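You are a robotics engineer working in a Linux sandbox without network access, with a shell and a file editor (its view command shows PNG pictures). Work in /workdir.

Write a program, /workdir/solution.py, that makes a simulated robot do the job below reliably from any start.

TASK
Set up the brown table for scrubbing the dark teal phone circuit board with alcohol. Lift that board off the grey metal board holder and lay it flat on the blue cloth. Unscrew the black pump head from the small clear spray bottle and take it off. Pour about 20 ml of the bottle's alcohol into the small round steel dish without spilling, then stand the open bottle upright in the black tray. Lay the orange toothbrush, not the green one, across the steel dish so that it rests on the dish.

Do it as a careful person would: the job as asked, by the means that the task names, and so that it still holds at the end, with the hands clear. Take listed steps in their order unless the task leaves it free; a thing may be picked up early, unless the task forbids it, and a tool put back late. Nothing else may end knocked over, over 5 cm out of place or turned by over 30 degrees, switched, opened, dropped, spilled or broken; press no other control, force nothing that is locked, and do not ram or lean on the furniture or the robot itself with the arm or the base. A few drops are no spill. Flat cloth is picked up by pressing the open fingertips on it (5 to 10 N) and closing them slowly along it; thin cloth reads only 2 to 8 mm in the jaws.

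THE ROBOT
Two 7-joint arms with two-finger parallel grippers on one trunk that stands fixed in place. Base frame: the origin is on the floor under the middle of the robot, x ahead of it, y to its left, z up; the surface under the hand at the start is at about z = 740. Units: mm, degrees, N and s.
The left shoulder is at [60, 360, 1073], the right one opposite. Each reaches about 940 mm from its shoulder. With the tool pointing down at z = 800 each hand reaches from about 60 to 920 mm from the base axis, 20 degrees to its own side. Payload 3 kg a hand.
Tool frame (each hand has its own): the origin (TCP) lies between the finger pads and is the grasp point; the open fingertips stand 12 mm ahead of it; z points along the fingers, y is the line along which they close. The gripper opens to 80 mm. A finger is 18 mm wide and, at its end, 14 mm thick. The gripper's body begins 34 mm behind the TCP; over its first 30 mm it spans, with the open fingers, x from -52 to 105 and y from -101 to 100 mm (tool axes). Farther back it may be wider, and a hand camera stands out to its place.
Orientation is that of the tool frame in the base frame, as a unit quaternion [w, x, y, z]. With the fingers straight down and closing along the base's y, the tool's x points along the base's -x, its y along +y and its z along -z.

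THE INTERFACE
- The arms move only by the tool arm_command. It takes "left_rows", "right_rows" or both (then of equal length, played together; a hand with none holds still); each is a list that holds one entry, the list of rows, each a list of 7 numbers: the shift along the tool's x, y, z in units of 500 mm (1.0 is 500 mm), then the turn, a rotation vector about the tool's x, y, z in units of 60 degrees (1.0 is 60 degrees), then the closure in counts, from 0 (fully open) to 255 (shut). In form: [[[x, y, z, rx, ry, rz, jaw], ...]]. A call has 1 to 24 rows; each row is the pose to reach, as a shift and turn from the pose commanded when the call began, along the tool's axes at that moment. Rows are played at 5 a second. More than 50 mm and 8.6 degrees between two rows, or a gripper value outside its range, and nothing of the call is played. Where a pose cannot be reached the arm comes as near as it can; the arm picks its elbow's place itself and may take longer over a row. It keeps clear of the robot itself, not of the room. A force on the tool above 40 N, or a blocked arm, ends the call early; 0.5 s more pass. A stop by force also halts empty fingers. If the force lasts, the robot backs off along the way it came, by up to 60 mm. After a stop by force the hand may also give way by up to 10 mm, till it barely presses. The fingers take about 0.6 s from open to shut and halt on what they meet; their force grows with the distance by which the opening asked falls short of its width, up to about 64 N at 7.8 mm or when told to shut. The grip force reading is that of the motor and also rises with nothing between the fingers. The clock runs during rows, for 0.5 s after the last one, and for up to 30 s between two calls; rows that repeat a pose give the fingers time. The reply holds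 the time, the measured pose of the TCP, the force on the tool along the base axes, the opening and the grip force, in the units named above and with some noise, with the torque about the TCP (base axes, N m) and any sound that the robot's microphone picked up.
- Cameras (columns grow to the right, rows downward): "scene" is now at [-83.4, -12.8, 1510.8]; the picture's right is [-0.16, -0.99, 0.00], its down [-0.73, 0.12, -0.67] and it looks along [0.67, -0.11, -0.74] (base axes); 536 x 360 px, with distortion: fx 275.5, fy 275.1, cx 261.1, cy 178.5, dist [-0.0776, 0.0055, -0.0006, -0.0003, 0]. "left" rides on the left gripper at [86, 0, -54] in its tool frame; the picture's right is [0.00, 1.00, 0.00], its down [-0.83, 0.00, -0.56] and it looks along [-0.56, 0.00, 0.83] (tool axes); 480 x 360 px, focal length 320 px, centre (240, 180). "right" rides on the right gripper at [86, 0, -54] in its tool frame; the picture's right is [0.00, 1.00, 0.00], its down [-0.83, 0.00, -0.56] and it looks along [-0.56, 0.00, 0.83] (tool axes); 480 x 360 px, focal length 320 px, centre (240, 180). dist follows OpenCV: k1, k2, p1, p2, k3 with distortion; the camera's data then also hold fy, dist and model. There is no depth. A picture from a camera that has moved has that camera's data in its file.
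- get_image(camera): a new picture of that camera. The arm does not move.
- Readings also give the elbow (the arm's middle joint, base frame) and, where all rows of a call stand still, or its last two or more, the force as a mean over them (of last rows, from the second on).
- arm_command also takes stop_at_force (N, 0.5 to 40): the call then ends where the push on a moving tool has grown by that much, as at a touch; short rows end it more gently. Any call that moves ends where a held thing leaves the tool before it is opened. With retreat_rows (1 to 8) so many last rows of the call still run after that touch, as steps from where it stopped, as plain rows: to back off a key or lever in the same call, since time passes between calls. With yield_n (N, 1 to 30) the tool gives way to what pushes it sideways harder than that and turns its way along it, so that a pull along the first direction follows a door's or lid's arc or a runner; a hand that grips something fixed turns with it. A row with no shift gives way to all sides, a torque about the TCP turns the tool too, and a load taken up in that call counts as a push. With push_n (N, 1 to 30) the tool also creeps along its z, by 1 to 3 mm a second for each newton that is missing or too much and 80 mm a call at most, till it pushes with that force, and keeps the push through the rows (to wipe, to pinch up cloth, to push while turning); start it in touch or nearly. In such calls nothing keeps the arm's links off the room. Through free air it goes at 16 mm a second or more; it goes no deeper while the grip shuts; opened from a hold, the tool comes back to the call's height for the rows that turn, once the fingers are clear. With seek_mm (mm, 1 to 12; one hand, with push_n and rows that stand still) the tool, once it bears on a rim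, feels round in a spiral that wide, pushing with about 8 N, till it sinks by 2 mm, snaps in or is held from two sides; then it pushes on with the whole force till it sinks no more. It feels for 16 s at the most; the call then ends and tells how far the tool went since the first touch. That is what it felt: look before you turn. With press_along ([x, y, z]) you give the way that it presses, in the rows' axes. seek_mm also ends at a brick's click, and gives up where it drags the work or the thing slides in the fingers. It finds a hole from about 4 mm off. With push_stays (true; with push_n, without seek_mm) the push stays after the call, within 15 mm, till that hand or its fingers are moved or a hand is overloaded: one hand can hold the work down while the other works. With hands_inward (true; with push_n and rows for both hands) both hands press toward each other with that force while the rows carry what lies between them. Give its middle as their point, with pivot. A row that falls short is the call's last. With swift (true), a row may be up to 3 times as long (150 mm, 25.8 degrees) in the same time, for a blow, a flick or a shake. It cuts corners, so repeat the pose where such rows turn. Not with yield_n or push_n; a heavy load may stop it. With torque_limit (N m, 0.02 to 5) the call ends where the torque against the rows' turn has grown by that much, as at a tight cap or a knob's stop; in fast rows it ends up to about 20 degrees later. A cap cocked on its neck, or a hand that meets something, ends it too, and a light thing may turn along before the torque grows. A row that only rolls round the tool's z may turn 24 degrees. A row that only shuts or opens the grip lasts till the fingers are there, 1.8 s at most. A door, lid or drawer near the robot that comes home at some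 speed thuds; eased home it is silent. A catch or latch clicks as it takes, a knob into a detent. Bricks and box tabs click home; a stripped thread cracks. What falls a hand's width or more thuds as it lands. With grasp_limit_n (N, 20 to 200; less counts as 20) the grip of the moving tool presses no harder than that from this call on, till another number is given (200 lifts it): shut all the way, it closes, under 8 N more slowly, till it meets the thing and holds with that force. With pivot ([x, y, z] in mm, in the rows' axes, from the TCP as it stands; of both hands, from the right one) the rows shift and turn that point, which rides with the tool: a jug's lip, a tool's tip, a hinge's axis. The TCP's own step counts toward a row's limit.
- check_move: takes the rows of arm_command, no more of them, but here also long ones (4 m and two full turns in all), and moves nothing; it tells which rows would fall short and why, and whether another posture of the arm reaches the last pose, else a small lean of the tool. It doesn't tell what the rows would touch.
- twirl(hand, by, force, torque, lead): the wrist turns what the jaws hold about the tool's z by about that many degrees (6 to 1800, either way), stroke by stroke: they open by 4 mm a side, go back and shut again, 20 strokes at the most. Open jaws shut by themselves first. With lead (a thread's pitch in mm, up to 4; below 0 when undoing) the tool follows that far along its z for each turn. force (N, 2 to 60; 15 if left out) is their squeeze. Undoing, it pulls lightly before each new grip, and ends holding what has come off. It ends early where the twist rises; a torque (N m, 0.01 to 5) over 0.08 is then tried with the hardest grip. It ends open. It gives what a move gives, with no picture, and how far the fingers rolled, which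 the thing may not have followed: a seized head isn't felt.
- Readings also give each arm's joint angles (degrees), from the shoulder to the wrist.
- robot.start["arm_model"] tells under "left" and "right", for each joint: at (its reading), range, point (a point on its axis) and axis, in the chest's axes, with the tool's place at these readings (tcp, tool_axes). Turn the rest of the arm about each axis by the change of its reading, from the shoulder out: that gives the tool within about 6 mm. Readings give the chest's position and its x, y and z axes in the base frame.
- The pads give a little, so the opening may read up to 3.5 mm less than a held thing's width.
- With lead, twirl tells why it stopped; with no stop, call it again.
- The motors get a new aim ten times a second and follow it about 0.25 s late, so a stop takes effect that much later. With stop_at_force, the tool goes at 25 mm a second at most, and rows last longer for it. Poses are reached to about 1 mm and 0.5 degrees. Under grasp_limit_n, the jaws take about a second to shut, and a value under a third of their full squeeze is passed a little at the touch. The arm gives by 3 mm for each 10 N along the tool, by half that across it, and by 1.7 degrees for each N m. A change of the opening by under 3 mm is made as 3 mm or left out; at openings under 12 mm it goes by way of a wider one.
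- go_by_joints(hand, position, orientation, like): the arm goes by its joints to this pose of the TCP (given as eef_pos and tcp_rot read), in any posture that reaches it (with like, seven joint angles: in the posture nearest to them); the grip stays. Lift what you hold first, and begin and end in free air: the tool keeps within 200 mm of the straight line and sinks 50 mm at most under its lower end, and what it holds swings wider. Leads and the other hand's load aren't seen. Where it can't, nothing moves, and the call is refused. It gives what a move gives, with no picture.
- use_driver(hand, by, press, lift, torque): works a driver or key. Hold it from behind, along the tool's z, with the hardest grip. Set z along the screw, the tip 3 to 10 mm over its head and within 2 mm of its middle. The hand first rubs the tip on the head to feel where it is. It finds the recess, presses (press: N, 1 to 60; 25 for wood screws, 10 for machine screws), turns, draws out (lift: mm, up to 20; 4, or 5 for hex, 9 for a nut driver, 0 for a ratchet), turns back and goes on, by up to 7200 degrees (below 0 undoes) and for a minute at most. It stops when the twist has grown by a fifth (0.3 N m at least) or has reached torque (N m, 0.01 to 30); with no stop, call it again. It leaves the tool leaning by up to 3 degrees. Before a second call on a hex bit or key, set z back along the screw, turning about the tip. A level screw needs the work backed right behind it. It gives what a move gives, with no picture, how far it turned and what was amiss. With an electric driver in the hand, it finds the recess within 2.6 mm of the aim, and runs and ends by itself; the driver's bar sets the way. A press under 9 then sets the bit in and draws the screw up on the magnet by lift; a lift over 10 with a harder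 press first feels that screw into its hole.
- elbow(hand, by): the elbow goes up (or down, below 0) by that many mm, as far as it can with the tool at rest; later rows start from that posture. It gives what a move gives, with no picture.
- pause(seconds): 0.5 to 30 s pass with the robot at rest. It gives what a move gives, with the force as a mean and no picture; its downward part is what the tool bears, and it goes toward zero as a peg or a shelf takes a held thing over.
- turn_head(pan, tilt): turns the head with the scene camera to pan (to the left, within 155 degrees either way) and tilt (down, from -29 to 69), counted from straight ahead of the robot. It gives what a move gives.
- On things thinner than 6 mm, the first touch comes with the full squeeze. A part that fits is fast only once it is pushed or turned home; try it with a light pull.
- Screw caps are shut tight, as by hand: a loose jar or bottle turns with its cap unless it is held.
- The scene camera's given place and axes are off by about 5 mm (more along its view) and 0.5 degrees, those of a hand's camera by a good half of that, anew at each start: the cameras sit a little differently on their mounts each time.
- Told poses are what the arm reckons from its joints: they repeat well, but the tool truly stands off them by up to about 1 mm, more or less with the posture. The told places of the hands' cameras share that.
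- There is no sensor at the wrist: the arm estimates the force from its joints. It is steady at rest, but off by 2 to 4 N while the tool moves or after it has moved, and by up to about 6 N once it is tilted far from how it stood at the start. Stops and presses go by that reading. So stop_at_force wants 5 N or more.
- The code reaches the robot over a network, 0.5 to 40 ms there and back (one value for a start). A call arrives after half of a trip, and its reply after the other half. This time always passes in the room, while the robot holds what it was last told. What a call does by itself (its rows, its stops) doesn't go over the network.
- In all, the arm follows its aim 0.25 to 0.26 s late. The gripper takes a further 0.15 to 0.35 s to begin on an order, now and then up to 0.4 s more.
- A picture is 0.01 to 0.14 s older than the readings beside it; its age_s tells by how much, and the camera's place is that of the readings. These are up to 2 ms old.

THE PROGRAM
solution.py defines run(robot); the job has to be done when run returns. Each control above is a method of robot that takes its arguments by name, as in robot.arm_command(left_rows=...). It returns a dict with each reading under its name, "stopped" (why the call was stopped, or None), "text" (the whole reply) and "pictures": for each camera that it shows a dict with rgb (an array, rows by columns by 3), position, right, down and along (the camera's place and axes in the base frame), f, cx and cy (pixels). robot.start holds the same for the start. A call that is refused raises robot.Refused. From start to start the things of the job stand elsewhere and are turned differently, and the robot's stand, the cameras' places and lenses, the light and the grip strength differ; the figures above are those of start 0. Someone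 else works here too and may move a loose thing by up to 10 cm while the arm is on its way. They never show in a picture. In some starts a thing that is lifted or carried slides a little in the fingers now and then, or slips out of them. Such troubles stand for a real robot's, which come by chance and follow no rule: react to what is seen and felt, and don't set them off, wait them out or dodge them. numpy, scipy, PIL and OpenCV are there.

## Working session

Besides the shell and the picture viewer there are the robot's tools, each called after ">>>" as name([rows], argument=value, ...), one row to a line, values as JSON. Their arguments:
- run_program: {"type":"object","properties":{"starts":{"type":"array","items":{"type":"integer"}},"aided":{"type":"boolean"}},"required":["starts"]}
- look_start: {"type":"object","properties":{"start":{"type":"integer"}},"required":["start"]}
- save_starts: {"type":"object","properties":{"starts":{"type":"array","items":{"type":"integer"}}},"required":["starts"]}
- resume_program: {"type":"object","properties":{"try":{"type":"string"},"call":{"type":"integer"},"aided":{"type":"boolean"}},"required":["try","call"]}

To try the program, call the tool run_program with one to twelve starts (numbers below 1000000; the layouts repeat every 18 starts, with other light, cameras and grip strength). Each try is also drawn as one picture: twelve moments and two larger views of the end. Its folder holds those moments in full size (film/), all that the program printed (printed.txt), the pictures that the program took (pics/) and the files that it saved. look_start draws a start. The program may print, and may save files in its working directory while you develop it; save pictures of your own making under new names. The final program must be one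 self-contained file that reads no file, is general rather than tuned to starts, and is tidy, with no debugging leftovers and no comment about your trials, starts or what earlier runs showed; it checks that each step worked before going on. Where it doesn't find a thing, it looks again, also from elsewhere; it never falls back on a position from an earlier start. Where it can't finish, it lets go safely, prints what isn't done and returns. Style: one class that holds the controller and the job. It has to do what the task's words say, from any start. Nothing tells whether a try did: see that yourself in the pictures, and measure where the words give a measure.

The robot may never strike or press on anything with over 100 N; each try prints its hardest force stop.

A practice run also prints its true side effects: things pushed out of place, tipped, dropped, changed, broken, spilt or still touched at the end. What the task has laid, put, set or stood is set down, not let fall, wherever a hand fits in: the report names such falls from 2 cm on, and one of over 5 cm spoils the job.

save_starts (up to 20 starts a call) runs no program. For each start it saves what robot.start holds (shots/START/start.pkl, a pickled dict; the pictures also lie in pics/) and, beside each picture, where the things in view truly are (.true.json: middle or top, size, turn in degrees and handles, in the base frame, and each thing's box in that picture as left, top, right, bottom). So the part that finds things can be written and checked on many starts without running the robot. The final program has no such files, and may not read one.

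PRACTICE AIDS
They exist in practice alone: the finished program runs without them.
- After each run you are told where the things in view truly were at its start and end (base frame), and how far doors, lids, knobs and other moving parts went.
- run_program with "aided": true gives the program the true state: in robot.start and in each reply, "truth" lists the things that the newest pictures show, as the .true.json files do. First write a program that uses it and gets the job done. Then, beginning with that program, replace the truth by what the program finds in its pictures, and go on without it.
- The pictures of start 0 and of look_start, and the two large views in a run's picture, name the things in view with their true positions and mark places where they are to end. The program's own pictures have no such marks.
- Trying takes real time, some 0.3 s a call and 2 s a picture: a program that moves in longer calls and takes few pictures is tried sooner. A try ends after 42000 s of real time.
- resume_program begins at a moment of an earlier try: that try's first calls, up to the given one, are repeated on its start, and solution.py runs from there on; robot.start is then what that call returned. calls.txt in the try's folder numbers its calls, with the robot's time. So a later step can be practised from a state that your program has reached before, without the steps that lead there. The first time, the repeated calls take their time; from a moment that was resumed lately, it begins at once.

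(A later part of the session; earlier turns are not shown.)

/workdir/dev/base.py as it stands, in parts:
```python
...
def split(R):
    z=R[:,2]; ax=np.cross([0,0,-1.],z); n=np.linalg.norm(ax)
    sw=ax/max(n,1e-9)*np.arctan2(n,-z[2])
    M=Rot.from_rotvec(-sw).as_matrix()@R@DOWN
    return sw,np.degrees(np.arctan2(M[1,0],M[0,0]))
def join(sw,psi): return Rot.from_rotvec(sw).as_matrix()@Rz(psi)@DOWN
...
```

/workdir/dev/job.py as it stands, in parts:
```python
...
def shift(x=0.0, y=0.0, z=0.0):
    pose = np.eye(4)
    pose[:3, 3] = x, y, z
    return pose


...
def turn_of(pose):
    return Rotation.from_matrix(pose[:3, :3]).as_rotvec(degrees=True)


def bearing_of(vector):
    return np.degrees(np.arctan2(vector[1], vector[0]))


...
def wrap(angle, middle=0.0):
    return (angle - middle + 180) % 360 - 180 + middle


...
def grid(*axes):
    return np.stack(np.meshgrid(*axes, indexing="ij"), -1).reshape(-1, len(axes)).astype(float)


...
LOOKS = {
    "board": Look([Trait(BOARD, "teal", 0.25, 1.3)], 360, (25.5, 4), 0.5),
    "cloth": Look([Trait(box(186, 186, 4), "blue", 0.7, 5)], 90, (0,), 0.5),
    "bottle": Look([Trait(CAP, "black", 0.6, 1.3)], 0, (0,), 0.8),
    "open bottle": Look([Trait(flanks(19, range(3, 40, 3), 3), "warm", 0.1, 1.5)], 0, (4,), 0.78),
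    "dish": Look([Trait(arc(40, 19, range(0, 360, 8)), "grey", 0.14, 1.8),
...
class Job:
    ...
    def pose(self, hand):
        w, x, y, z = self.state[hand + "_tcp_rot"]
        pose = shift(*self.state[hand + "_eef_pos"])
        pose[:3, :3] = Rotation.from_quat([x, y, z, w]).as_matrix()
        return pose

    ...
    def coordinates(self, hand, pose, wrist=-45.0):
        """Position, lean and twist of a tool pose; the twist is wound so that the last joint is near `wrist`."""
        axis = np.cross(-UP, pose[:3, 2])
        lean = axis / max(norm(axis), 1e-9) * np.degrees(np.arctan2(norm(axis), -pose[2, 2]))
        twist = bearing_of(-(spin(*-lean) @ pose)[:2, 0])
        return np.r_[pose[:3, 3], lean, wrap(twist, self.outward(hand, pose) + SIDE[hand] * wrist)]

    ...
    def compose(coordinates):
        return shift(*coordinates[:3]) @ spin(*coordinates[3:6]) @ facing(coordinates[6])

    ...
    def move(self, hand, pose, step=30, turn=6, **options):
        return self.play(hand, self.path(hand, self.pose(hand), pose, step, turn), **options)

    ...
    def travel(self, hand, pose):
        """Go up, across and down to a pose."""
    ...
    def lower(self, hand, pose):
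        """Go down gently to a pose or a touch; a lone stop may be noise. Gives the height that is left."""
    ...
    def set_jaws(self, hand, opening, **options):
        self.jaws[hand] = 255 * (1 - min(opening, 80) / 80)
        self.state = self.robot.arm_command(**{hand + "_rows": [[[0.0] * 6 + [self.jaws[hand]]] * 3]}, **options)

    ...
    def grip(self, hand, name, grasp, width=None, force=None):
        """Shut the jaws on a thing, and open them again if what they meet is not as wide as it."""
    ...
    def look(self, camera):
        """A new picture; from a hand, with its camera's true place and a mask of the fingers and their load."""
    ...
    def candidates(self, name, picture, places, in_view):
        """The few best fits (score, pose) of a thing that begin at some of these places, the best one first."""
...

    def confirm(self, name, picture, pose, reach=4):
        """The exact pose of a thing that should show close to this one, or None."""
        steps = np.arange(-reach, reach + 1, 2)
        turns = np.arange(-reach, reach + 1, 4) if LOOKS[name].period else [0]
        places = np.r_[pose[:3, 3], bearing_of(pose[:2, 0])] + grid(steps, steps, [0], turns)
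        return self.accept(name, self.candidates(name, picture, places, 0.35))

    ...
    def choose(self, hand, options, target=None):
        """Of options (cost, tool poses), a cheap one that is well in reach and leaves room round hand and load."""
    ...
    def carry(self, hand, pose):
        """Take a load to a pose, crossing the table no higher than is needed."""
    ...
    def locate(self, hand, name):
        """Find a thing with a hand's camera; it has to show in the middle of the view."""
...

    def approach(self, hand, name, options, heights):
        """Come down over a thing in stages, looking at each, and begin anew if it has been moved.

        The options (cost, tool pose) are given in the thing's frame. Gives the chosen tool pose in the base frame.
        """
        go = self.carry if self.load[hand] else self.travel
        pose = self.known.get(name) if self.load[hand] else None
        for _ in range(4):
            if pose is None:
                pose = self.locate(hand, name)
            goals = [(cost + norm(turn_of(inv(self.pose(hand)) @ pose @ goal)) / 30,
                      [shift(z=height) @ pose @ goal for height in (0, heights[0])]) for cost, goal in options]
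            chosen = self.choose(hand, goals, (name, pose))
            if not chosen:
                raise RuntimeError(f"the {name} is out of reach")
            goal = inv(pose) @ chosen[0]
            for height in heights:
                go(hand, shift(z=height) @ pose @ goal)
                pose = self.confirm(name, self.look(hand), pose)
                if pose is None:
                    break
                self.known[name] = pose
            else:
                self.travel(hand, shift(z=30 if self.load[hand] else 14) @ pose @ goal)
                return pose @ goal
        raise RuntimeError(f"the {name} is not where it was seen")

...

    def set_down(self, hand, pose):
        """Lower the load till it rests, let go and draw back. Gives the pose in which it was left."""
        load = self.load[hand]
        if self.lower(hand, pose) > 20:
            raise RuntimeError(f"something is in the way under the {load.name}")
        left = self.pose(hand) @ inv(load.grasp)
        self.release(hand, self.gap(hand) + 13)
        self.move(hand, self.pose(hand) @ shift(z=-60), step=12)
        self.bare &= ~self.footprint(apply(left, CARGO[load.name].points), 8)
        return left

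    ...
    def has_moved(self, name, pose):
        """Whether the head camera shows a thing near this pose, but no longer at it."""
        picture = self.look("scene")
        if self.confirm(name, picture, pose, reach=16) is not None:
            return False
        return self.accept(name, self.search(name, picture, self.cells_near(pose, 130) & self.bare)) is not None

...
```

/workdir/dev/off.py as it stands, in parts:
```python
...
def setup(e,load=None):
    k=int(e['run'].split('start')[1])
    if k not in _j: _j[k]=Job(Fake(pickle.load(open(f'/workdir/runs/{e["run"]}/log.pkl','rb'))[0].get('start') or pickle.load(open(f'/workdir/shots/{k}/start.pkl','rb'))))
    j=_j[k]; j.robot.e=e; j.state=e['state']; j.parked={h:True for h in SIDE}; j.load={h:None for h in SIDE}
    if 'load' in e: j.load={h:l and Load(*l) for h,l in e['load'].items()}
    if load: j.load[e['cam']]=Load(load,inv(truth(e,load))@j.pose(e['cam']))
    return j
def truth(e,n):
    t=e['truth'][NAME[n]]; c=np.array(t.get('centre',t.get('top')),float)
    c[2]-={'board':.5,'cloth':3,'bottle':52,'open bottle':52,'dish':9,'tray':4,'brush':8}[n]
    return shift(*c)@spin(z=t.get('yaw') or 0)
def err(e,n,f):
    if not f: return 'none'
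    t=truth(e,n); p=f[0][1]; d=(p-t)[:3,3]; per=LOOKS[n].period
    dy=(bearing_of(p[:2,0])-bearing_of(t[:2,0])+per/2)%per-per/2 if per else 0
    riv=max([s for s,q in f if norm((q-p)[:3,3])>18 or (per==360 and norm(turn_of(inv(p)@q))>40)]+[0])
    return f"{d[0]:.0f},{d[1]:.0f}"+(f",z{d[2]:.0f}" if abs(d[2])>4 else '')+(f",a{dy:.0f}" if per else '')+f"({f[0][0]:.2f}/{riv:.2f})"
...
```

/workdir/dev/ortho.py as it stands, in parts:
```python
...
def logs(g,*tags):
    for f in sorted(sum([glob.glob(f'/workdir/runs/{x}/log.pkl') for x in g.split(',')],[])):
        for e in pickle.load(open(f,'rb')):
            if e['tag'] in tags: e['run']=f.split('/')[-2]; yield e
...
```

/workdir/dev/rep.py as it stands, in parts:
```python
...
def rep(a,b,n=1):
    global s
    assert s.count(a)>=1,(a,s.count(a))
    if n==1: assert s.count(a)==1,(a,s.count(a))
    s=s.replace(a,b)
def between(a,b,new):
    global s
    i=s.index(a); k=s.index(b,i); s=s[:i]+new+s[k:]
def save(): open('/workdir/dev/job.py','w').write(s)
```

```bash
cd /workdir; sed -n 720,1020p dev/job.py
```

```text
    def pass_left(self):
        self.move("right", STATION @ self.load["right"].grasp, step=5)
        self.set_jaws("left", 64)
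        self.move("left", STATION @ BODY_GRASP @ shift(z=-130))
        self.move("left", STATION @ BODY_GRASP, step=15)
        self.grip("left", "bottle", BODY_GRASP, force=60)
        self.release("right", 54)

    def pass_right(self):
        self.hold_upright()
        grasp = shift(z=max(self.load["left"].grasp[2, 3] - 49, 0)) @ SHOULDER_GRASP
        self.set_jaws("right", 56)
        self.travel("right", STANDBY["right"])
        self.move("right", shift(z=30) @ STATION @ grasp @ shift(z=-70))
        self.move("right", STATION @ grasp, step=10)
        self.grip("right", "bottle", grasp)
        self.release("left", 64)
        self.move("left", self.pose("left") @ shift(z=-140), step=15)

    def measure_slide(self):
        """Note how far the bottle has slid along its axis in the left hand, from the outermost edge of its foot.

        A change counts only if that edge stays put while the hand turns against the background.
        """
        slides, edges = np.arange(-2, 34, 0.25), np.inf
        for again in (False, True):
            if again:
                self.move("left", self.pose("left") @ spin(y=-5), turn=2)
            picture, bottle = self.look("left"), self.pose("left") @ inv(BODY_GRASP)
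            image = np.log(cv2.GaussianBlur(np.float32(picture["rgb"]), (0, 0), 0.8) + 10)
            rims = [apply(bottle, [arc(radius, 2 - z, range(-90, 91, 3)) for z in slides]) for radius in (18.4, 17.6)]
            step = cv2.blur(self.sample(picture, image, rims[0]) - self.sample(picture, image, rims[1]), (7, 1))
            edges = np.minimum(edges, np.percentile(norm(step, axis=2), 25, axis=1))
            scores = [edges[k] / (edges[k + 12:k + 36].max() + 0.008) for k in range(len(edges) - 24)]
            grasp = shift(z=slides[np.argmax(scores)]) @ BODY_GRASP
            if abs(grasp[2, 3] - self.load["left"].grasp[2, 3]) < 3:
                return
        self.load["left"] = Load("bottle", grasp)

    def hold_upright(self):
        """Bring the left hand's bottle to the station. Low over the table it has to lean, to keep the wrist up."""
        home = STATION @ self.load["left"].grasp
        if self.pose("left")[2, 2] < -0.3:
            self.rise("left", home[2, 3])
            self.move("left", home @ spin(y=45), step=20, turn=4)
        self.move("left", home, step=20, turn=4)
        self.measure_slide()
        self.move("left", STATION @ self.load["left"].grasp, step=5)

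    def unscrew(self):
        """Undo the pump head and leave it loose on the neck. False if it is off already."""
        grasp = STATION @ HEAD_GRASP
        if norm((self.pose("right") - grasp)[:3, 3]) > 30:
            self.set_jaws("right", 44)
            self.travel("right", STANDBY["right"])
            self.travel("right", shift(z=70) @ grasp)
            if self.confirm("bottle", self.look("right"), STATION @ shift(z=2), reach=8) is None:
                return False
        self.move("right", grasp, step=10)
        self.jaws["right"] = 255.0
        for _ in range(3):
            self.state = self.robot.twirl(hand="right", by=-720, force=40, lead=-3, torque=1.5)
            if "come off" in self.state["text"]:
                lift = self.pose("right")[2, 3] - grasp[2, 3]
                self.move("right", shift(z=min(5 - lift, 0)) @ self.pose("right"), step=1, stop_at_force=5)
                self.release("right", 44)
                return True
        raise RuntimeError("the pump head does not come off its thread")

    def draw_head(self):
        """Take the loose pump head from the side, so that it can be laid flat, and draw its tube out."""
        grasp = STATION @ COLLAR_GRASP
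        self.rise("right", 1040)
        self.hold_upright()
        self.move("right", shift(STATION[0, 3], STATION[1, 3] - 200, 1030) @ facing(-60))
        self.move("right", grasp @ shift(z=-150))
        self.move("right", grasp, step=15)
        self.grip("right", "pump head", COLLAR_GRASP)
        if self.move("right", shift(z=15) @ grasp, step=4, stop_at_force=15):
            self.release("right", 44)
            raise RuntimeError("the pump head is still caught on its thread")
        self.move("right", shift(z=130) @ grasp, step=15)
        self.move("right", shift(z=130) @ grasp @ shift(z=-120), step=20)

    def pouring(self, spot, tip):
        """Tool pose that holds the bottle's lip as low over the dish as its rim allows; the spot's x is the way."""
        height = np.interp(tip, (70, 83, 106), (51, 25, 20.5))
        return spot @ shift(-28, 0, height) @ spin(y=tip) @ shift(-9, 0, -104) @ self.load["left"].grasp

    def tip_bottle(self):
        """Tip the bottle over the dish once, as far as leaves in it what has to stay."""
        tip = np.interp(self.full_level - (WANTED_ML + 1) / ML_PER_MM, *LEVEL_AND_TIP)
        if self.pose("left")[2, 2] > -0.3:
            self.move("left", self.pose("left") @ spin(y=55), turn=4)
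        for _ in range(4):
            dish = self.locate("left", "dish")
            outward = self.outward("left", dish)
            ways = [(abs(way + 75) / 10, [self.pouring(dish @ spin(z=outward + way), angle) for angle in (70, tip)])
                    for way in range(-150, -49, 10)]
            chosen = self.choose("left", ways, ("dish", dish))
            if not chosen:
                raise RuntimeError("the dish is out of reach")
            way = spin(z=heading_of(chosen[0]))
            self.move("left", dish @ way @ facing(0, 35) @ shift(-20, 0, -150), step=20, turn=4)
            dish = self.confirm("dish", self.look("left"), dish)
            if dish is None:
                continue
            self.move("left", shift(z=40) @ self.pouring(dish @ way, 70) @ spin(y=-8), step=15, turn=3)
            self.move("left", shift(z=12) @ self.pouring(dish @ way, 70), step=10, turn=2)
            if self.has_moved("dish", dish):
                self.rise("left", 890)
                continue
            self.measure_slide()
            self.move("left", self.pouring(dish @ way, 70), step=6)
            self.level = None
            try:
                self.play("left", [self.pouring(dish @ way, a) for a in [*np.arange(tip, 70, -8)[::-1]] + [tip] * 3])
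            finally:
                if self.load["left"]:
                    reached = 90 + np.degrees(np.arcsin(self.pose("left")[2, 0]))
                    self.play("left", [self.pouring(dish @ way, a) for a in [*np.arange(reached - 6, 70, -6), 70]])
            self.wait(2)
            self.move("left", shift(z=90) @ self.pose("left") @ spin(y=-20), step=15, turn=4)
            return
        raise RuntimeError("the dish is not where it was seen")

    def has_moved(self, name, pose):
        """Whether the head camera shows a thing near this pose, but no longer at it."""
        picture = self.look("scene")
        if self.confirm(name, picture, pose, reach=16) is not None:
            return False
        return self.accept(name, self.search(name, picture, self.cells_near(pose, 130) & self.bare)) is not None

    # ---- The steps

    def board_is_laid(self):
        board, cloth = self.locate("left", "board"), self.locate("left", "cloth")
        return board[2, 3] < TABLE + 12 and np.abs(apply(inv(cloth) @ board, CARGO["board"].points)).max() < 100

    def lay_board(self):
        if not self.load["left"]:
            self.survey()
            for _, bottle in self.search("bottle", self.overview, self.top)[:1]:
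                self.tall |= self.cells_near(bottle, 35)
            if "board" in self.known and self.board_is_laid():
                return
            self.locate("left", "cloth")
            grasps = [(0, shift(-3, 0, -5) @ facing(turn, 15) @ shift(z=-12)) for turn in (0, 180)]
            self.pick("left", "board", grasps, 62, (50,))
        grasp = self.load["left"].grasp
        places = [(np.hypot(x, y) / 2, shift(x, y, 18.5 - grasp[2, 3]) @ spin(z=turn) @ grasp)
                  for x, y, turn in grid(range(-24, 25, 12), range(-24, 25, 12), range(0, 360, 30))]
        self.known["board"] = self.set_down("left", self.approach("left", "cloth", places, (38,)))
        if not self.board_is_laid():
            raise RuntimeError("the board does not lie on the cloth")

    def open_bottle(self):
        if not self.load["left"] and not self.load["right"]:
            self.survey()
            self.locate("right", "tray")
            self.pick("right", "bottle", [(0, spin(z=-100) @ HEAD_GRASP)], 60, (60, 20), width=24)
            self.load["right"] = Load("bottle", HEAD_GRASP)
        if self.holds("right", "bottle"):
            self.full_level = self.level = self.read_level(48, 76)
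            if self.level is None:
                raise RuntimeError("the alcohol's level can't be read")
            self.pass_left()
        if not self.load["right"]:
            self.hold_upright()
            if self.unscrew():
                self.draw_head()
        if self.load["right"]:
            if self.load["left"]:
                self.move("left", shift(-20, 260, 30) @ STATION @ self.load["left"].grasp, step=20)
            self.put_aside("right")
        self.park("right")

    def pour(self):
        """Pour, and check by the level that enough has run out. It ends with the bottle in the right hand."""
        for _ in range(3):
            if not self.load["left"] and not self.load["right"]:
                raise RuntimeError("the bottle is no longer held")
            if self.level is None:
                if self.load["left"]:
                    self.pass_right()
                self.level = self.read_level(self.full_level - WANTED_ML / ML_PER_MM, min(self.full_level + 3, 59))
            if self.level is None:
                print("The bottle was tipped for the wanted amount, but its level could not be read afterwards.")
                return
            poured = (self.full_level - self.level) * ML_PER_MM
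            if poured > 0.8 * WANTED_ML:
                print(f"About {poured:.0f} ml are poured.")
                return
            if not self.load["left"]:
                self.pass_left()
                self.move("right", self.pose("right") @ shift(z=-70), step=12)
                self.park("right")
            self.tip_bottle()
        raise RuntimeError("too little alcohol has run out")

    def stand_bottle(self):
        if self.load["right"]:
            self.park("left")
            places = [(np.hypot(x, y) / 6, shift(x, y, 1) @ spin(z=turn) @ self.load["right"].grasp)
                      for x, y, turn in grid((-38, -20, 0, 20, 38), (-58, -30, 0, 30, 58), range(0, 360, 30))]
            self.set_down("right", self.approach("right", "tray", places, (40,)))
        else:
            self.locate("right", "tray")
        floor = self.footprint(apply(self.known["tray"], grid((-55, 55), (-75, 75), [0])), 0)
        bottle = self.accept("open bottle", self.search("open bottle", self.look("right"), floor))
        if bottle is None:
            raise RuntimeError("the bottle is not seen standing in the tray")
        self.known["open bottle"] = bottle

    def brush_is_laid(self):
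        """Whether the dish shows under the brush's middle. It is partly hidden there, so less of it will do."""
        middle = self.locate("right", "brush") @ shift(x=-12)
        fits = self.search("dish", self.look("right"), self.cells_near(middle, 20))
        return any(score > 0.7 * LOOKS["dish"].least for score, _ in fits)

    def lay_brush(self):
        if not self.load["right"]:
            self.survey()
            self.tall |= self.cells_near(self.known["open bottle"], 22)
            if "brush" in self.known and self.brush_is_laid():
                return
            dish = shift(z=26) @ self.known["dish"]
            tilts = [tilt for tilt in (0, 20, -20, -35)
                     if any(self.posture("right", dish @ facing(turn, tilt))[1] > 12 for turn in range(0, 360, 30))]
            grasps = [(abs(x + 12) / 2 + abs(tilt), shift(x, 0, 1 + abs(tilt) / 7) @ facing(turn, tilt) @ shift(z=-12))
                      for x, turn, tilt in grid((-22, -12, 0), (0, 180), tilts)]
            self.pick("right", "brush", grasps, 34, (65, 16))
        grasp = self.load["right"].grasp
        across = shift(z=12.5) @ spin(y=-6) @ shift(x=-apply(grasp, (0, 0, 8))[0]) @ grasp
        places = [(0, spin(z=turn) @ across) for turn in range(0, 360, 15)]
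        self.known["brush"] = self.set_down("right", self.approach("right", "dish", places, (45,)))
        if not self.brush_is_laid():
            raise RuntimeError("the toothbrush does not lie across the dish")

    # ---- The job

    def recover(self):
        """After a trouble, take empty hands out of the way and lift those that hold something."""
        for hand in ("right", "left"):
            if not self.load[hand] and not self.parked[hand]:
                if self.jaws[hand] == 255:
                    self.release(hand, self.gap(hand) + 16)
                tool = self.pose(hand)
                if tool[2, 3] < 990:
                    with suppress(RuntimeError):
                        self.move(hand, tool @ shift(z=-60 if tool[2, 2] < -0.7 else -140), step=12)
                self.park(hand)
        for hand in SIDE:
            if self.load[hand]:
                self.rise(hand, 885)

    def let_go(self):
        if self.load["right"]:
            self.put_aside("right")
        if self.holds("left", "bottle"):
            self.park("right")
            self.pass_right()
            self.park("left")
            self.put_aside("right")
        if self.load["left"]:
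            self.put_aside("left")

    def attempt(self, action, tries):
        for _ in range(tries):
            try:
                action()
                return True
            except (RuntimeError, self.robot.Refused) as trouble:
                print(f"Trouble: {trouble}.")
            if action != self.recover:
                self.attempt(self.recover, 2)
        return False

    def run(self):
        steps = [(self.lay_board, "laying the board on the cloth"), (self.open_bottle, "taking the pump head off"),
                 (self.pour, "pouring the alcohol"), (self.stand_bottle, "standing the bottle in the tray"),
                 (self.lay_brush, "laying the toothbrush across the dish")]
        while steps and self.attempt(steps[0][0], 6):
            steps.pop(0)
        self.attempt(self.let_go, 3)
        self.attempt(self.recover, 2)
        print("Not done: " + "; ".join(text for _, text in steps) + "." if steps else "Done.")


def run(robot):
    Job(robot).run()
```

```bash
cd /workdir; diff dev/job_v1.py dev/job.py; cat dev/hook.py; cat dev/mk.sh; cat dev/off.py; cat dev/rep.py; cat dev/x_drop.py; ls runs | tail -30
```

```text
6a7
> from contextlib import suppress
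102,106c103,106
< BRUSH = [[x, side * half, 9 + x / 30, 0, side, 0, 1.2 if -73 < x < -11 else half]
<          for x in range(-84, 85, 8) for half in [np.interp(x, *BRUSH_HALF_WIDTH)] for side in (1, -1)]
< BRUSH += [[x, y, z, way, 0, 0, 8]
<           for x, z, way in ((-89, 6, -1), (-71, 11, 1), (-13, 13, -1), (89, 13, 1)) for y in (-2, -1, 0, 1, 2)]
< LABEL = edge((-20, 6, 12), (-66, 6, 11), 8) + edge((-66, -6, 11), (-20, -6, 12), 8)
---
> BRUSH = [[x, side * half, 9 + x / 30, 0, side, 0, half]
>          for x in range(-84, 85, 6) for half in [np.interp(x, *BRUSH_HALF_WIDTH)] for side in (1, -1)]
> BRUSH += [[89 * way, y, 9.5 + 3.5 * way, way, 0, 0, 8] for way in (1, -1) for y in np.linspace(-2, 2, 7)]
> BRUSH_BESIDE_LABEL = [mark for mark in BRUSH if not -70 < mark[0] < -14]
122c122
<     "brush": Look([Trait(BRUSH, "orange", 0.4, 1.3), Trait(LABEL, "pale", 0.4, 6)], 360, (0,), 0.56),
---
>     "brush": Look([Trait(BRUSH_BESIDE_LABEL, "orange", 0.4, 2.5), Trait(BRUSH, "red", 0.3, 2.5)], 360, (0,), 0.6),
140c140
<     "brush": Cargo(grid(range(-90, 91, 30), (-7, 7), (2, 15)), 12.3, 25, shift()),
---
>     "brush": Cargo(grid(range(-90, 91, 30), (-7, 7), (2, 15)), 11, 25, shift()),
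245,247c245,246
<     def move(self, hand, pose, step=30, turn=6, **options):
<         """A straight move, by at most `step` and `turn` a row."""
<         here = self.pose(hand)
---
>     def path(self, hand, here, pose, step=30, turn=6):
>         """Poses along a straight line, at most `step` and `turn` apart."""
253c252,255
<         return self.play(hand, [self.compose(start + way * (k + 1) / count) for k in range(count)], **options)
---
>         return [self.compose(start + way * (k + 1) / count) for k in range(count)]
> 
>     def move(self, hand, pose, step=30, turn=6, **options):
>         return self.play(hand, self.path(hand, self.pose(hand), pose, step, turn), **options)
283c285,288
<             self.rise(hand, 1000)
---
>             with suppress(RuntimeError):
>                 self.rise(hand, 1000)
>             if self.pose(hand)[2, 3] < 940:
>                 raise RuntimeError(f"the {hand} hand can't be lifted")
518,519c523,524
<     def choose(self, hand, options, target=None):
<         """Of options (cost, tool poses), a cheap one that is well in reach and leaves room round hand and load.
---
>     def room_gauge(self, hand, target=None):
>         """A function that tells how much room hand and load have at some tool poses.
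530,531c535,536
<         def room(pose):
<             x, y, z = apply(pose, spheres).T
---
>         def room(poses):
>             x, y, z = np.array([apply(pose, spheres) for pose in poses]).T
533c538
<             return min((np.hypot(away[cell], np.maximum(z - top, 0)) - spheres[:, 3]).clip(None, 45).min()
---
>             return min((np.hypot(away[cell], np.maximum(z - top, 0)) - spheres[:, 3:]).clip(None, 45).min()
535a541,546
>         return room
> 
>     def choose(self, hand, options, target=None):
>         """Of options (cost, tool poses), a cheap one that is well in reach and leaves room round hand and load."""
>         room = self.room_gauge(hand, target)
> 
537c548
<             least = min(map(room, option[1]))
---
>             least = room(option[1])
544a556,566
>     def carry(self, hand, pose):
>         """Take a load to a pose, crossing the table no higher than is needed."""
>         here, room = self.pose(hand), self.room_gauge(hand)
>         for height in np.arange(pose[2, 3], self.above(hand, pose)[2, 3] + 15, 15):
>             start, end = (shift(z=height - place[2, 3]) @ place for place in (here, pose))
>             if room([start] + self.path(hand, start, end, step=15)) > 12:
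>                 break
>         self.move(hand, start, step=20)
>         self.travel(hand, end)
>         self.move(hand, pose, step=20)
> 
553c575,576
<             views.append((abs(turn) / 2 + 3 * tilt, [self.above(hand, view), shift(z=-20) @ view]))
---
>             if SIDE[hand] * view[1, 3] > -240:
>                 views.append((abs(turn) / 2 + 3 * tilt, [self.above(hand, view), shift(z=-20) @ view]))
586a610,611
>         go = self.carry if self.load[hand] else self.travel
>         pose = self.known.get(name) if self.load[hand] else None
588c613,614
<             pose = self.locate(hand, name)
---
>             if pose is None:
>                 pose = self.locate(hand, name)
590c616
<                       [shift(z=height) @ pose @ goal for height in (0, *heights[:1])]) for cost, goal in options]
---
>                       [shift(z=height) @ pose @ goal for height in (0, heights[0])]) for cost, goal in options]
596c622
<                 self.travel(hand, shift(z=height) @ pose @ goal)
---
>                 go(hand, shift(z=height) @ pose @ goal)
609c635
<         if self.lower(hand, pose) > 7:
---
>         if self.lower(hand, pose) > 9:
836a863,864
>             for _, bottle in self.search("bottle", self.overview, self.top)[:1]:
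>                 self.tall |= self.cells_near(bottle, 35)
838a867
>             self.locate("left", "cloth")
844c873
<         self.known["board"] = self.set_down("left", self.approach("left", "cloth", places, (90,)))
---
>         self.known["board"] = self.set_down("left", self.approach("left", "cloth", places, (38,)))
850a880
>             self.locate("right", "tray")
926c956
<         self.known["brush"] = self.set_down("right", self.approach("right", "dish", places, ()))
---
>         self.known["brush"] = self.set_down("right", self.approach("right", "dish", places, (45,)))
940c970,971
<                     self.move(hand, tool @ shift(z=-60 if tool[2, 2] < -0.7 else -140), step=12)
---
>                     with suppress(RuntimeError):
>                         self.move(hand, tool @ shift(z=-60 if tool[2, 2] < -0.7 else -140), step=12)


# ---- development hook
import pickle, sys, time
_NAME={'board':'phone mainboard','cloth':'microfibre cloth','bottle':'small spray bottle','open bottle':'small spray bottle','dish':'steel parts dish','tray':'black board tray','brush':'toothbrush','pump head':'spray pump head'}
_DZ={'board':.5,'cloth':3,'bottle':52,'open bottle':52,'dish':9,'tray':4,'brush':8,'pump head':60}
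class Dev(Job):
    def __init__(s,robot):
        s.truth={}; s.log=[]; s.lines=[]; s.tag=''; s.rel={}; s.seen={}; s.worst={}; s.trace=[]; super().__init__(robot)
    def __setattr__(s,k,v):
        object.__setattr__(s,k,v)
        if k=='state':
            s.trace.append({a:b for a,b in v.items() if a not in('pictures','truth','arm_model')})
            st=v.get('stopped')
            if st and 'as much as was asked' not in st and 'come off' not in st: s.say('STOP '+st[:150],True)
    def say(s,t,loud=False):
        t=f"[{s.state['t']:.0f}] {t}"; s.lines.append(t)
        if loud: print(t)
    def tp(s,n):
        t=s.truth.get(_NAME[n])
        if t: return shift(*t.get('centre',t.get('top')))@spin(z=t.get('yaw') or 0)@shift(z=-_DZ[n])
    def look(s,camera):
        real=s.robot; box={}
        class P:
            def get_image(_,camera): box['r']=real.get_image(camera=camera); return box['r']
        s.robot=P()
        try: pic=super().look(camera)
        finally: s.robot=real
        for t in box['r'].get('truth') or []:
            if t['name']=='toothbrush' and t['centre'][0]>780 and t['centre'][1]>200: continue
            s.truth[t['name']]=t
            for n in ('board','bottle','pump head','brush','dish','tray','cloth'):
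                if _NAME[n]!=t['name']: continue
                c=np.array(t.get('centre',t.get('top')),float); h=[h for h,l in s.load.items() if l and l.name==n]
                if h:
                    d=apply(s.load[h[0]].grasp@inv(s.pose(h[0])),c)-[0,0,_DZ[n]]; s.seen.pop(n,None)
                    o=s.rel.get((n,h[0]),np.zeros(3))
                    if norm(d-o)>3: s.rel[n,h[0]]=d; s.say(f"inhand {n} {h[0]} off {np.round(d).astype(int).tolist()} tilt {t.get('tilt')}",True)
                elif n!='pump head':
                    if n in s.seen and norm(c-s.seen[n])>4: s.say(f"MOVED {n} {np.int_(c-s.seen[n]).tolist()}",True)
                    s.seen[n]=c
        f=sys._getframe(1); s.tag=f.f_code.co_name+':'+str(f.f_locals.get('name',''))
        s.log.append(dict(tag=s.tag,cam=camera,pic=box['r']['pictures'][camera],state=s.trace[-1],truth=dict(s.truth),load={h:l and tuple(l) for h,l in s.load.items()}))
        s.say(f"look {len(s.log)-1} {camera} {s.tag} L{np.int_(s.pose('left')[:3,3])} R{np.int_(s.pose('right')[:3,3])}")
        return pic
    def accept(s,name,fits):
        r=Job.accept(name,fits); t=s.tp(name); txt='none'
        if fits:
            txt=f"{fits[0][0]:.2f} at {np.int_(fits[0][1][:3,3])}"
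            if t is not None: txt+=f" err {np.round((fits[0][1]-t)[:3,3]).astype(int).tolist()}"
            if r is not None: s.worst[name]=min(s.worst.get(name,1),fits[0][0])
        bad=r is None or (t is not None and s.log[-1]['cam']!='scene' and norm((r-t)[:2,3])>(22 if name in('cloth','tray','open bottle') or name=='brush' and t[2,3]>748 else 5.5))
        s.say(f"  {name} #{len(s.log)-1} {'ok' if r is not None else 'REJ'} {txt}",bad); return r
    def find_foot(s,p):
        r=super().find_foot(p); t=s.tp('bottle')
        s.say(f"  foot {None if r is None else np.round((inv(STATION)@r)[1:3,3],1)} true {None if t is None else np.round((inv(STATION)@t)[:3,3],1)}",r is None); return r
    def find_surface(s,p,f,h):
        r=super().find_surface(p,f,h); s.say(f"  level {r}",r is None); return r
    def play(s,hand,poses,**o):
        n=sys._getframe(1).f_code.co_name
        try: return super().play(hand,poses,**o)
        finally:
            m=inv(poses[-1])@s.pose(hand); s.say(f"    {hand[0]} {sys._getframe(2).f_code.co_name} {np.int_(poses[-1][:3,3])} e{norm(m[:3,3]):.1f}/{norm(turn_of(m)):.1f} j{np.int_(s.state[hand+'_joint angles'])} g{s.gap(hand)} {'touch' if s.state['stopped'] else ''}")
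            if n=='tip_bottle' and len(poses)>2 and np.allclose(poses[-1],poses[-2]):
                s.tips=getattr(s,'tips',[])+[round(90+float(np.degrees(np.arcsin(s.pose('left')[2,0]))),1)]
    def measure_slide(s):
        a=s.load['left'].grasp[2,3]; super().measure_slide(); b=s.load['left'].grasp[2,3]; t=s.tp('bottle')
        c=s.truth.get(_NAME['bottle']); t=None if c is None else round(52-apply(inv(s.pose('left')@inv(shift(z=-38)@BODY_GRASP)),c['centre'])[2],1)
        s.say(f"  slide {a} -> {b} true {t}",a!=b or (t is not None and abs(t-b)>4))
    def set_down(s,hand,pose):
        n=s.load[hand].name; r=super().set_down(hand,pose); s.seen.pop(n,None); return r
    def run(s):
        try: super().run()
        finally:
            print('# t',s.state['t'],'levels',s.full_level,s.level,'tips',getattr(s,'tips',None),'least',{k[:4]:round(float(v),2) for k,v in s.worst.items()})
            open('trace.txt','w').write('\n'.join(s.lines)+'\n')
            if s.log: s.log[0]['start']=s.robot.start
            pickle.dump(s.log,open('log.pkl','wb')); pickle.dump(s.trace,open('states.pkl','wb'))
def run(robot):
    Dev(robot).run()
#!/bin/sh
cd /workdir; cat dev/job.py dev/hook.py $1 > solution.py; python3 -m pyflakes dev/job.py 2>/dev/null; python3 -c "import ast;ast.parse(open('solution.py').read())"
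exec(open('/workdir/dev/ortho.py').read())
import importlib,sys,time
sys.path.insert(0,'/workdir/dev')
import job as J
from job import *
NAME={'board':'phone mainboard','cloth':'microfibre cloth','bottle':'small spray bottle','open bottle':'small spray bottle','dish':'steel parts dish','tray':'black board tray','brush':'toothbrush','pump head':'spray pump head'}
class Fake:
    def __init__(s,start): s.start=start
    def get_image(s,camera): return {'pictures':{camera:s.e['pic']}}
    def turn_head(s,**k): return s.e['state']
_j={}
def setup(e,load=None):
    k=int(e['run'].split('start')[1])
    if k not in _j: _j[k]=Job(Fake(pickle.load(open(f'/workdir/runs/{e["run"]}/log.pkl','rb'))[0].get('start') or pickle.load(open(f'/workdir/shots/{k}/start.pkl','rb'))))
    j=_j[k]; j.robot.e=e; j.state=e['state']; j.parked={h:True for h in SIDE}; j.load={h:None for h in SIDE}
    if 'load' in e: j.load={h:l and Load(*l) for h,l in e['load'].items()}
    if load: j.load[e['cam']]=Load(load,inv(truth(e,load))@j.pose(e['cam']))
    return j
def truth(e,n):
    t=e['truth'][NAME[n]]; c=np.array(t.get('centre',t.get('top')),float)
    c[2]-={'board':.5,'cloth':3,'bottle':52,'open bottle':52,'dish':9,'tray':4,'brush':8}[n]
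    return shift(*c)@spin(z=t.get('yaw') or 0)
def err(e,n,f):
    if not f: return 'none'
    t=truth(e,n); p=f[0][1]; d=(p-t)[:3,3]; per=LOOKS[n].period
    dy=(bearing_of(p[:2,0])-bearing_of(t[:2,0])+per/2)%per-per/2 if per else 0
    riv=max([s for s,q in f if norm((q-p)[:3,3])>18 or (per==360 and norm(turn_of(inv(p)@q))>40)]+[0])
    return f"{d[0]:.0f},{d[1]:.0f}"+(f",z{d[2]:.0f}" if abs(d[2])>4 else '')+(f",a{dy:.0f}" if per else '')+f"({f[0][0]:.2f}/{riv:.2f})"
def ev(n,runs,*tags,load=None):
    for tag in tags:
        out=[];t0=time.time()
        for e in logs(runs,tag):
            j=setup(e,load); p=j.look(e['cam']); out.append(err(e,n,j.search(n,p,j.cells_near(truth(e,n),150))))
        print(n,tag,' '.join(out),f'{(time.time()-t0)/max(len(out),1):.1f}s')
def neg(n,runs,skip=()):
    out=[]
    for f in sorted(sum([glob.glob(f'/workdir/runs/{x}/log.pkl') for x in runs.split(',')],[])):
        for e in pickle.load(open(f,'rb')):
            e['run']=f.split('/')[-2]
            if e['cam']=='scene' or NAME[n] not in e['truth']: continue
            j=setup(e); T=j.pose(e['cam'])
            if not 870<T[2,3]<1010 or T[2,2]>-.75: continue
            p=j.look(e['cam']); c=np.array(p['position'])+np.array(p['along'])*(p['position'][2]-TABLE)/-p['along'][2]
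            cells=j.cells_near(shift(*c),150)&~j.cells_near(truth(e,n),dict(cloth=230,tray=220,brush=190,board=130).get(n,90))
            if cells.any():
                ft=j.search(n,p,cells)
                if ft: out.append((round(float(ft[0][0]),2),e['run'][-1]+e['tag']))
    print('NEG',n,len(out),sorted(out)[::-1][:6])
def conf(n,runs,*tags,load=None,off=(0,0)):
    for tag in tags:
        out=[]
        for e in logs(runs,tag):
            held=load and norm(truth(e,load)[:3,3]-e['state'][e['cam']+'_eef_pos'])<90 and e['state'][e['cam']+'_finger_gap']>4
            j=setup(e,load if held else None); p=j.look(e['cam']); j.accept=lambda n,f:f
            out.append(err(e,n,j.confirm(n,p,shift(*off)@truth(e,n)))); del j.accept
        print('conf',n,tag,off,' '.join(out))
s=open('/workdir/dev/job.py').read()
def rep(a,b,n=1):
    global s
    assert s.count(a)>=1,(a,s.count(a))
    if n==1: assert s.count(a)==1,(a,s.count(a))
    s=s.replace(a,b)
def between(a,b,new):
    global s
    i=s.index(a); k=s.index(b,i); s=s[:i]+new+s[k:]
def save(): open('/workdir/dev/job.py','w').write(s)

# ---- practice: let things go in mid-carry to test the recovery
import os
class Drop(Dev):
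    plan={}
    def play(s,hand,poses,**o):
        l=s.load[hand]
        if l and s.plan.get(l.name) and 'stop_at_force' not in o:
            p=s.pose(hand)[:3,3]
            for k,q in enumerate(poses):
                s.plan[l.name][0]-=norm(q[:3,3]-p); p=q[:3,3]
                if s.plan[l.name][0]<0:
                    s.plan[l.name].pop(0); j=s.jaws[hand]; op=255*(1-(s.gap(hand)+4)/80)
                    part=poses[max(0,k-20):k+4]
                    if k>20: super().play(hand,poses[:k-20])
                    steps=inv(s.pose(hand))@np.array(part); n=min(k,20)
                    rows=[np.r_[t[:3,3]/500,turn_of(t)/60,j if i<n-2 else op].tolist() for i,t in enumerate(steps)]
                    s.state=s.robot.arm_command(**{hand+'_rows':[rows]}); s.wait(1)
                    s.say(f"DROP {l.name} at {np.int_(s.pose(hand)[:3,3])}",True)
                    s.set_jaws(hand,0); s.check_holds(); return False
        return super().play(hand,poses,**o)
def run(robot):
    j=Drop(robot); rng=np.random.default_rng()
    j.plan={'board':[rng.uniform(40,400)],'brush':[rng.uniform(40,330)]}
    print(j.plan)
    try:
        j.attempt(j.lay_board,3)
        j.survey(); j.locate('left','dish'); j.park('left'); j.known['open bottle']=j.locate('right','bottle')
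        j.attempt(j.lay_brush,3)
        j.attempt(j.recover,2)
    finally:
        open('trace.txt','w').write('\n'.join(j.lines)+'\n'); j.log[0]['start']=robot.start
        pickle.dump(j.log,open('log.pkl','wb')); pickle.dump(j.trace,open('states.pkl','wb'))
027_start15
027_start16
027_start17
027_start9
028_start0
028_start1
028_start15
028_start17
028_start2
028_start9
029_start0
029_start3
029_start4
029_start5
029_start6
029_start8
030_start10
030_start11
030_start21
030_start30
030_start5
030_start6
031_start0
031_start13
031_start3
031_start7
032_start0
032_start13
032_start3
032_start7
```

```bash
cd /workdir; cat > dev/t8.py <<'EOF'
exec(open('/workdir/dev/off.py').read())
def sc(j,n,p,pose,iv,reach=4):
    steps = np.arange(-reach, reach + 1, 2)
    turns = np.arange(-reach, reach + 1, 4) if LOOKS[n].period else [0]
    places = np.r_[pose[:3, 3], bearing_of(pose[:2, 0])] + grid(steps, steps, [0], turns)
    return j.candidates(n,p,places,iv)
R='032_start0,032_start3,032_start7,032_start13'
for n in ('cloth','dish'):
  for iv in (0.35,0.2,0.12):
    out=[]
    for e in logs(R,'approach:'+n):
        j=setup(e); p=j.look(e['cam']); t=truth(e,n)
        f=sc(j,n,p,t,iv)
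        ng=max((g[0][0] if g else 0) for a in range(0,360,45) for r in (35,70) for g in [sc(j,n,p,shift(r*np.cos(np.radians(a)),r*np.sin(np.radians(a)))@t,iv)])
        out.append(err(e,n,f).split('/')[0]+f' n{ng:.2f})')
    print(n,iv,' '.join(out[::2]))
EOF
python3 dev/t8.py
```

```text
cloth 0.35 0,7,a-6(0.39 n0.26) -7,6,a3(0.38 n0.32) 3,2,a-6(0.40 n0.26) -4,7,a-0(0.38 n0.28) 8,0,a6(0.42 n0.26) 6,-5,a1(0.47 n0.26) 6,-4,a3(0.47 n0.30) 12,5,a0(0.39 n0.24) 6,-2,a3(0.43 n0.28) 5,-2,a4(0.43 n0.28) 7,-2,a4(0.44 n0.28) 6,-3,a2(0.43 n0.27)
cloth 0.2 0,7,a-6(0.68 n0.46) -7,6,a3(0.66 n0.36) 3,2,a-6(0.71 n0.45) -4,7,a-0(0.66 n0.38) 8,0,a6(0.73 n0.45) 6,-5,a1(0.82 n0.46) 6,-4,a3(0.83 n0.53) 11,7,a1(0.66 n0.43) 6,-2,a3(0.75 n0.45) 5,-2,a3(0.76 n0.46) 6,-3,a2(0.76 n0.46) 6,-2,a2(0.75 n0.45)
cloth 0.12 -3,6,a-4(0.87 n0.56) -5,10,a-0(0.88 n0.58) 0,6,a-6(0.87 n0.56) -4,7,a-0(0.88 n0.59) 8,-3,a2(0.84 n0.58) 8,-2,a2(0.85 n0.60) 7,-2,a2(0.84 n0.70) 10,9,a2(0.88 n0.59) 6,-2,a3(0.86 n0.60) 5,-2,a3(0.86 n0.60) 6,-3,a2(0.86 n0.60) 5,-4,a1(0.85 n0.59)
dish 0.35 none n0.60) none n0.49) none n0.43) none n0.42) -6,-4(0.49 n0.42) -5,-6(0.46 n0.38) -3,-3(0.48 n0.39) -3,-4(0.49 n0.38) none n0.38) 4,8(0.35 n0.47) none n0.46) none n0.36) 2,-2(0.67 n0.45)
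dish 0.2 none n0.67) none n0.50) none n0.46) none n0.51) -3,-4(0.58 n0.42) -5,-6(0.58 n0.40) -4,-6(0.63 n0.42) -3,-4(0.62 n0.39) none n0.49) 4,8(0.46 n0.47) none n0.46) none n0.45) 2,-2(0.69 n0.57)
dish 0.12 none n0.67) none n0.50) none n0.47) none n0.52) -2,-3(0.64 n0.42) -3,-3(0.55 n0.40) -2,0(0.71 n0.42) -2,-3(0.65 n0.39) none n0.49) 3,10(0.53 n0.49) none n0.46) none n0.45) 2,-2(0.69 n0.56)
```

```bash
cd /workdir; cat > /tmp/e.py <<'EOF'
exec(open('/workdir/dev/rep.py').read())
between('''    def path(self, hand, here, pose''','''    def move(self''','''    def course(self, hand, here, pose):
        """The coordinates at one pose, and their change on the way to another."""
        start = self.coordinates(hand, here, self.state[hand + "_joint angles"][6])
        way = self.coordinates(hand, pose) - start
        if norm(turn_of(inv(here) @ pose)) < 30:
            way[6] = wrap(way[6])
        return start, way

    def path(self, hand, here, pose, step=30, turn=6):
        """Poses along a straight line, at most `step` and `turn` apart."""
        start, way = self.course(hand, here, pose)
        count = int(max(norm(way[:3]) / step, (norm(way[3:6]) + abs(way[6])) / turn)) + 1
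        return [self.compose(start + way * (k + 1) / count) for k in range(count)]

''')
rep('''def confirm(self, name, picture, pose, reach=4):''','''def confirm(self, name, picture, pose, reach=4, in_view=0.35):''')
rep('''self.candidates(name, picture, places, 0.35))''','''self.candidates(name, picture, places, in_view))''')
between('''    def approach(self''','''    def set_down(self''','''    def goal_at(self, hand, name, options, height):
        """The best of options (cost, tool pose) that are given in a thing's frame, to be come down to from a height."""
        pose, here = self.known[name], self.pose(hand)
        goals = [(cost + norm(self.course(hand, here, pose @ goal)[1][3:]) / 12,
                  [pose @ goal, shift(z=height) @ pose @ goal]) for cost, goal in options]
        chosen = self.choose(hand, goals, (name, pose))
        if not chosen:
            raise RuntimeError(f"the {name} is out of reach")
        return inv(pose) @ chosen[0]

    def approach(self, hand, name, grasps, heights):
        """Come down over a thing in stages, looking at each, and begin anew if it has been moved. Gives the grasp."""
        for _ in range(4):
            pose = self.locate(hand, name)
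            grasp = self.goal_at(hand, name, grasps, heights[0])
            for height in heights:
                self.travel(hand, shift(z=height) @ pose @ grasp)
                pose = self.confirm(name, self.look(hand), pose)
                if pose is None:
                    break
                self.known[name] = pose
            else:
                self.travel(hand, shift(z=14) @ pose @ grasp)
                return pose @ grasp
        raise RuntimeError(f"the {name} is not where it was seen")

    def pick(self, hand, name, grasps, opening, heights, width=None):
        self.set_jaws(hand, opening)
        pose = self.approach(hand, name, grasps, heights)
        if self.lower(hand, pose) > 9:
            raise RuntimeError(f"something is in the way at the {name}")
        self.grip(hand, name, inv(self.known[name]) @ self.pose(hand), width)
        self.move(hand, shift(z=25) @ self.pose(hand), step=6)

    def deliver(self, hand, name, places, hidden=False):
        """Set the load down at one of some places on a thing, which is sought anew if it has been moved.

        If the load hides the thing from the hand's camera, the head camera has to tell that.
        """
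        for _ in range(3):
            pose = self.known[name]
            place = pose @ self.goal_at(hand, name, places, 36)
            self.carry(hand, shift(z=36) @ place)
            if hidden and not self.has_moved(name, pose):
                return self.set_down(hand, place)
            if not hidden and self.confirm(name, self.look(hand), pose, in_view=0.2) is not None:
                return self.set_down(hand, place)
            hidden = hidden or norm((self.locate(hand, name) - pose)[:2, 3]) < 10
        raise RuntimeError(f"the {name} is not where it was seen")

''')
save()
EOF
echo
```

```text
(no output)
```

```bash
cd /workdir; python3 - <<'EOF'
t=open('/tmp/e.py').read()
a=t.index('        for _ in range(3):\n            pose = self.known[name]'); b=t.index("''')\nsave()")
t=t[:a]+'''        for anew in (False, True):
            pose = self.locate(hand, name) if anew else self.known[name]
            place = pose @ self.goal_at(hand, name, places, 36)
            self.carry(hand, shift(z=36) @ place)
            if hidden and not self.has_moved(name, pose):
                break
            if not hidden and self.confirm(name, self.look(hand), pose, in_view=0.2) is not None:
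                break
        return self.set_down(hand, place)

'''+"''')\n"+'''
rep('self.set_down("left", self.approach("left", "cloth", places, (38,)))','self.deliver("left", "cloth", places)')
rep('self.set_down("right", self.approach("right", "tray", places, (40,)))','self.deliver("right", "tray", places)')
rep('self.set_down("right", self.approach("right", "dish", places, (45,)))','self.deliver("right", "dish", places, hidden=True)')
rep('dish = shift(z=26) @ self.known["dish"]','dish = shift(z=26) @ self.locate("right", "dish")')
save()
'''
exec(t)
EOF
sed -i 's/if self.lower(hand, pose) > 20:/if self.lower(hand, pose) > 20:/' dev/job.py; dev/mk.sh; awk 'length>120' dev/job.py
```

```text
(no output)
```

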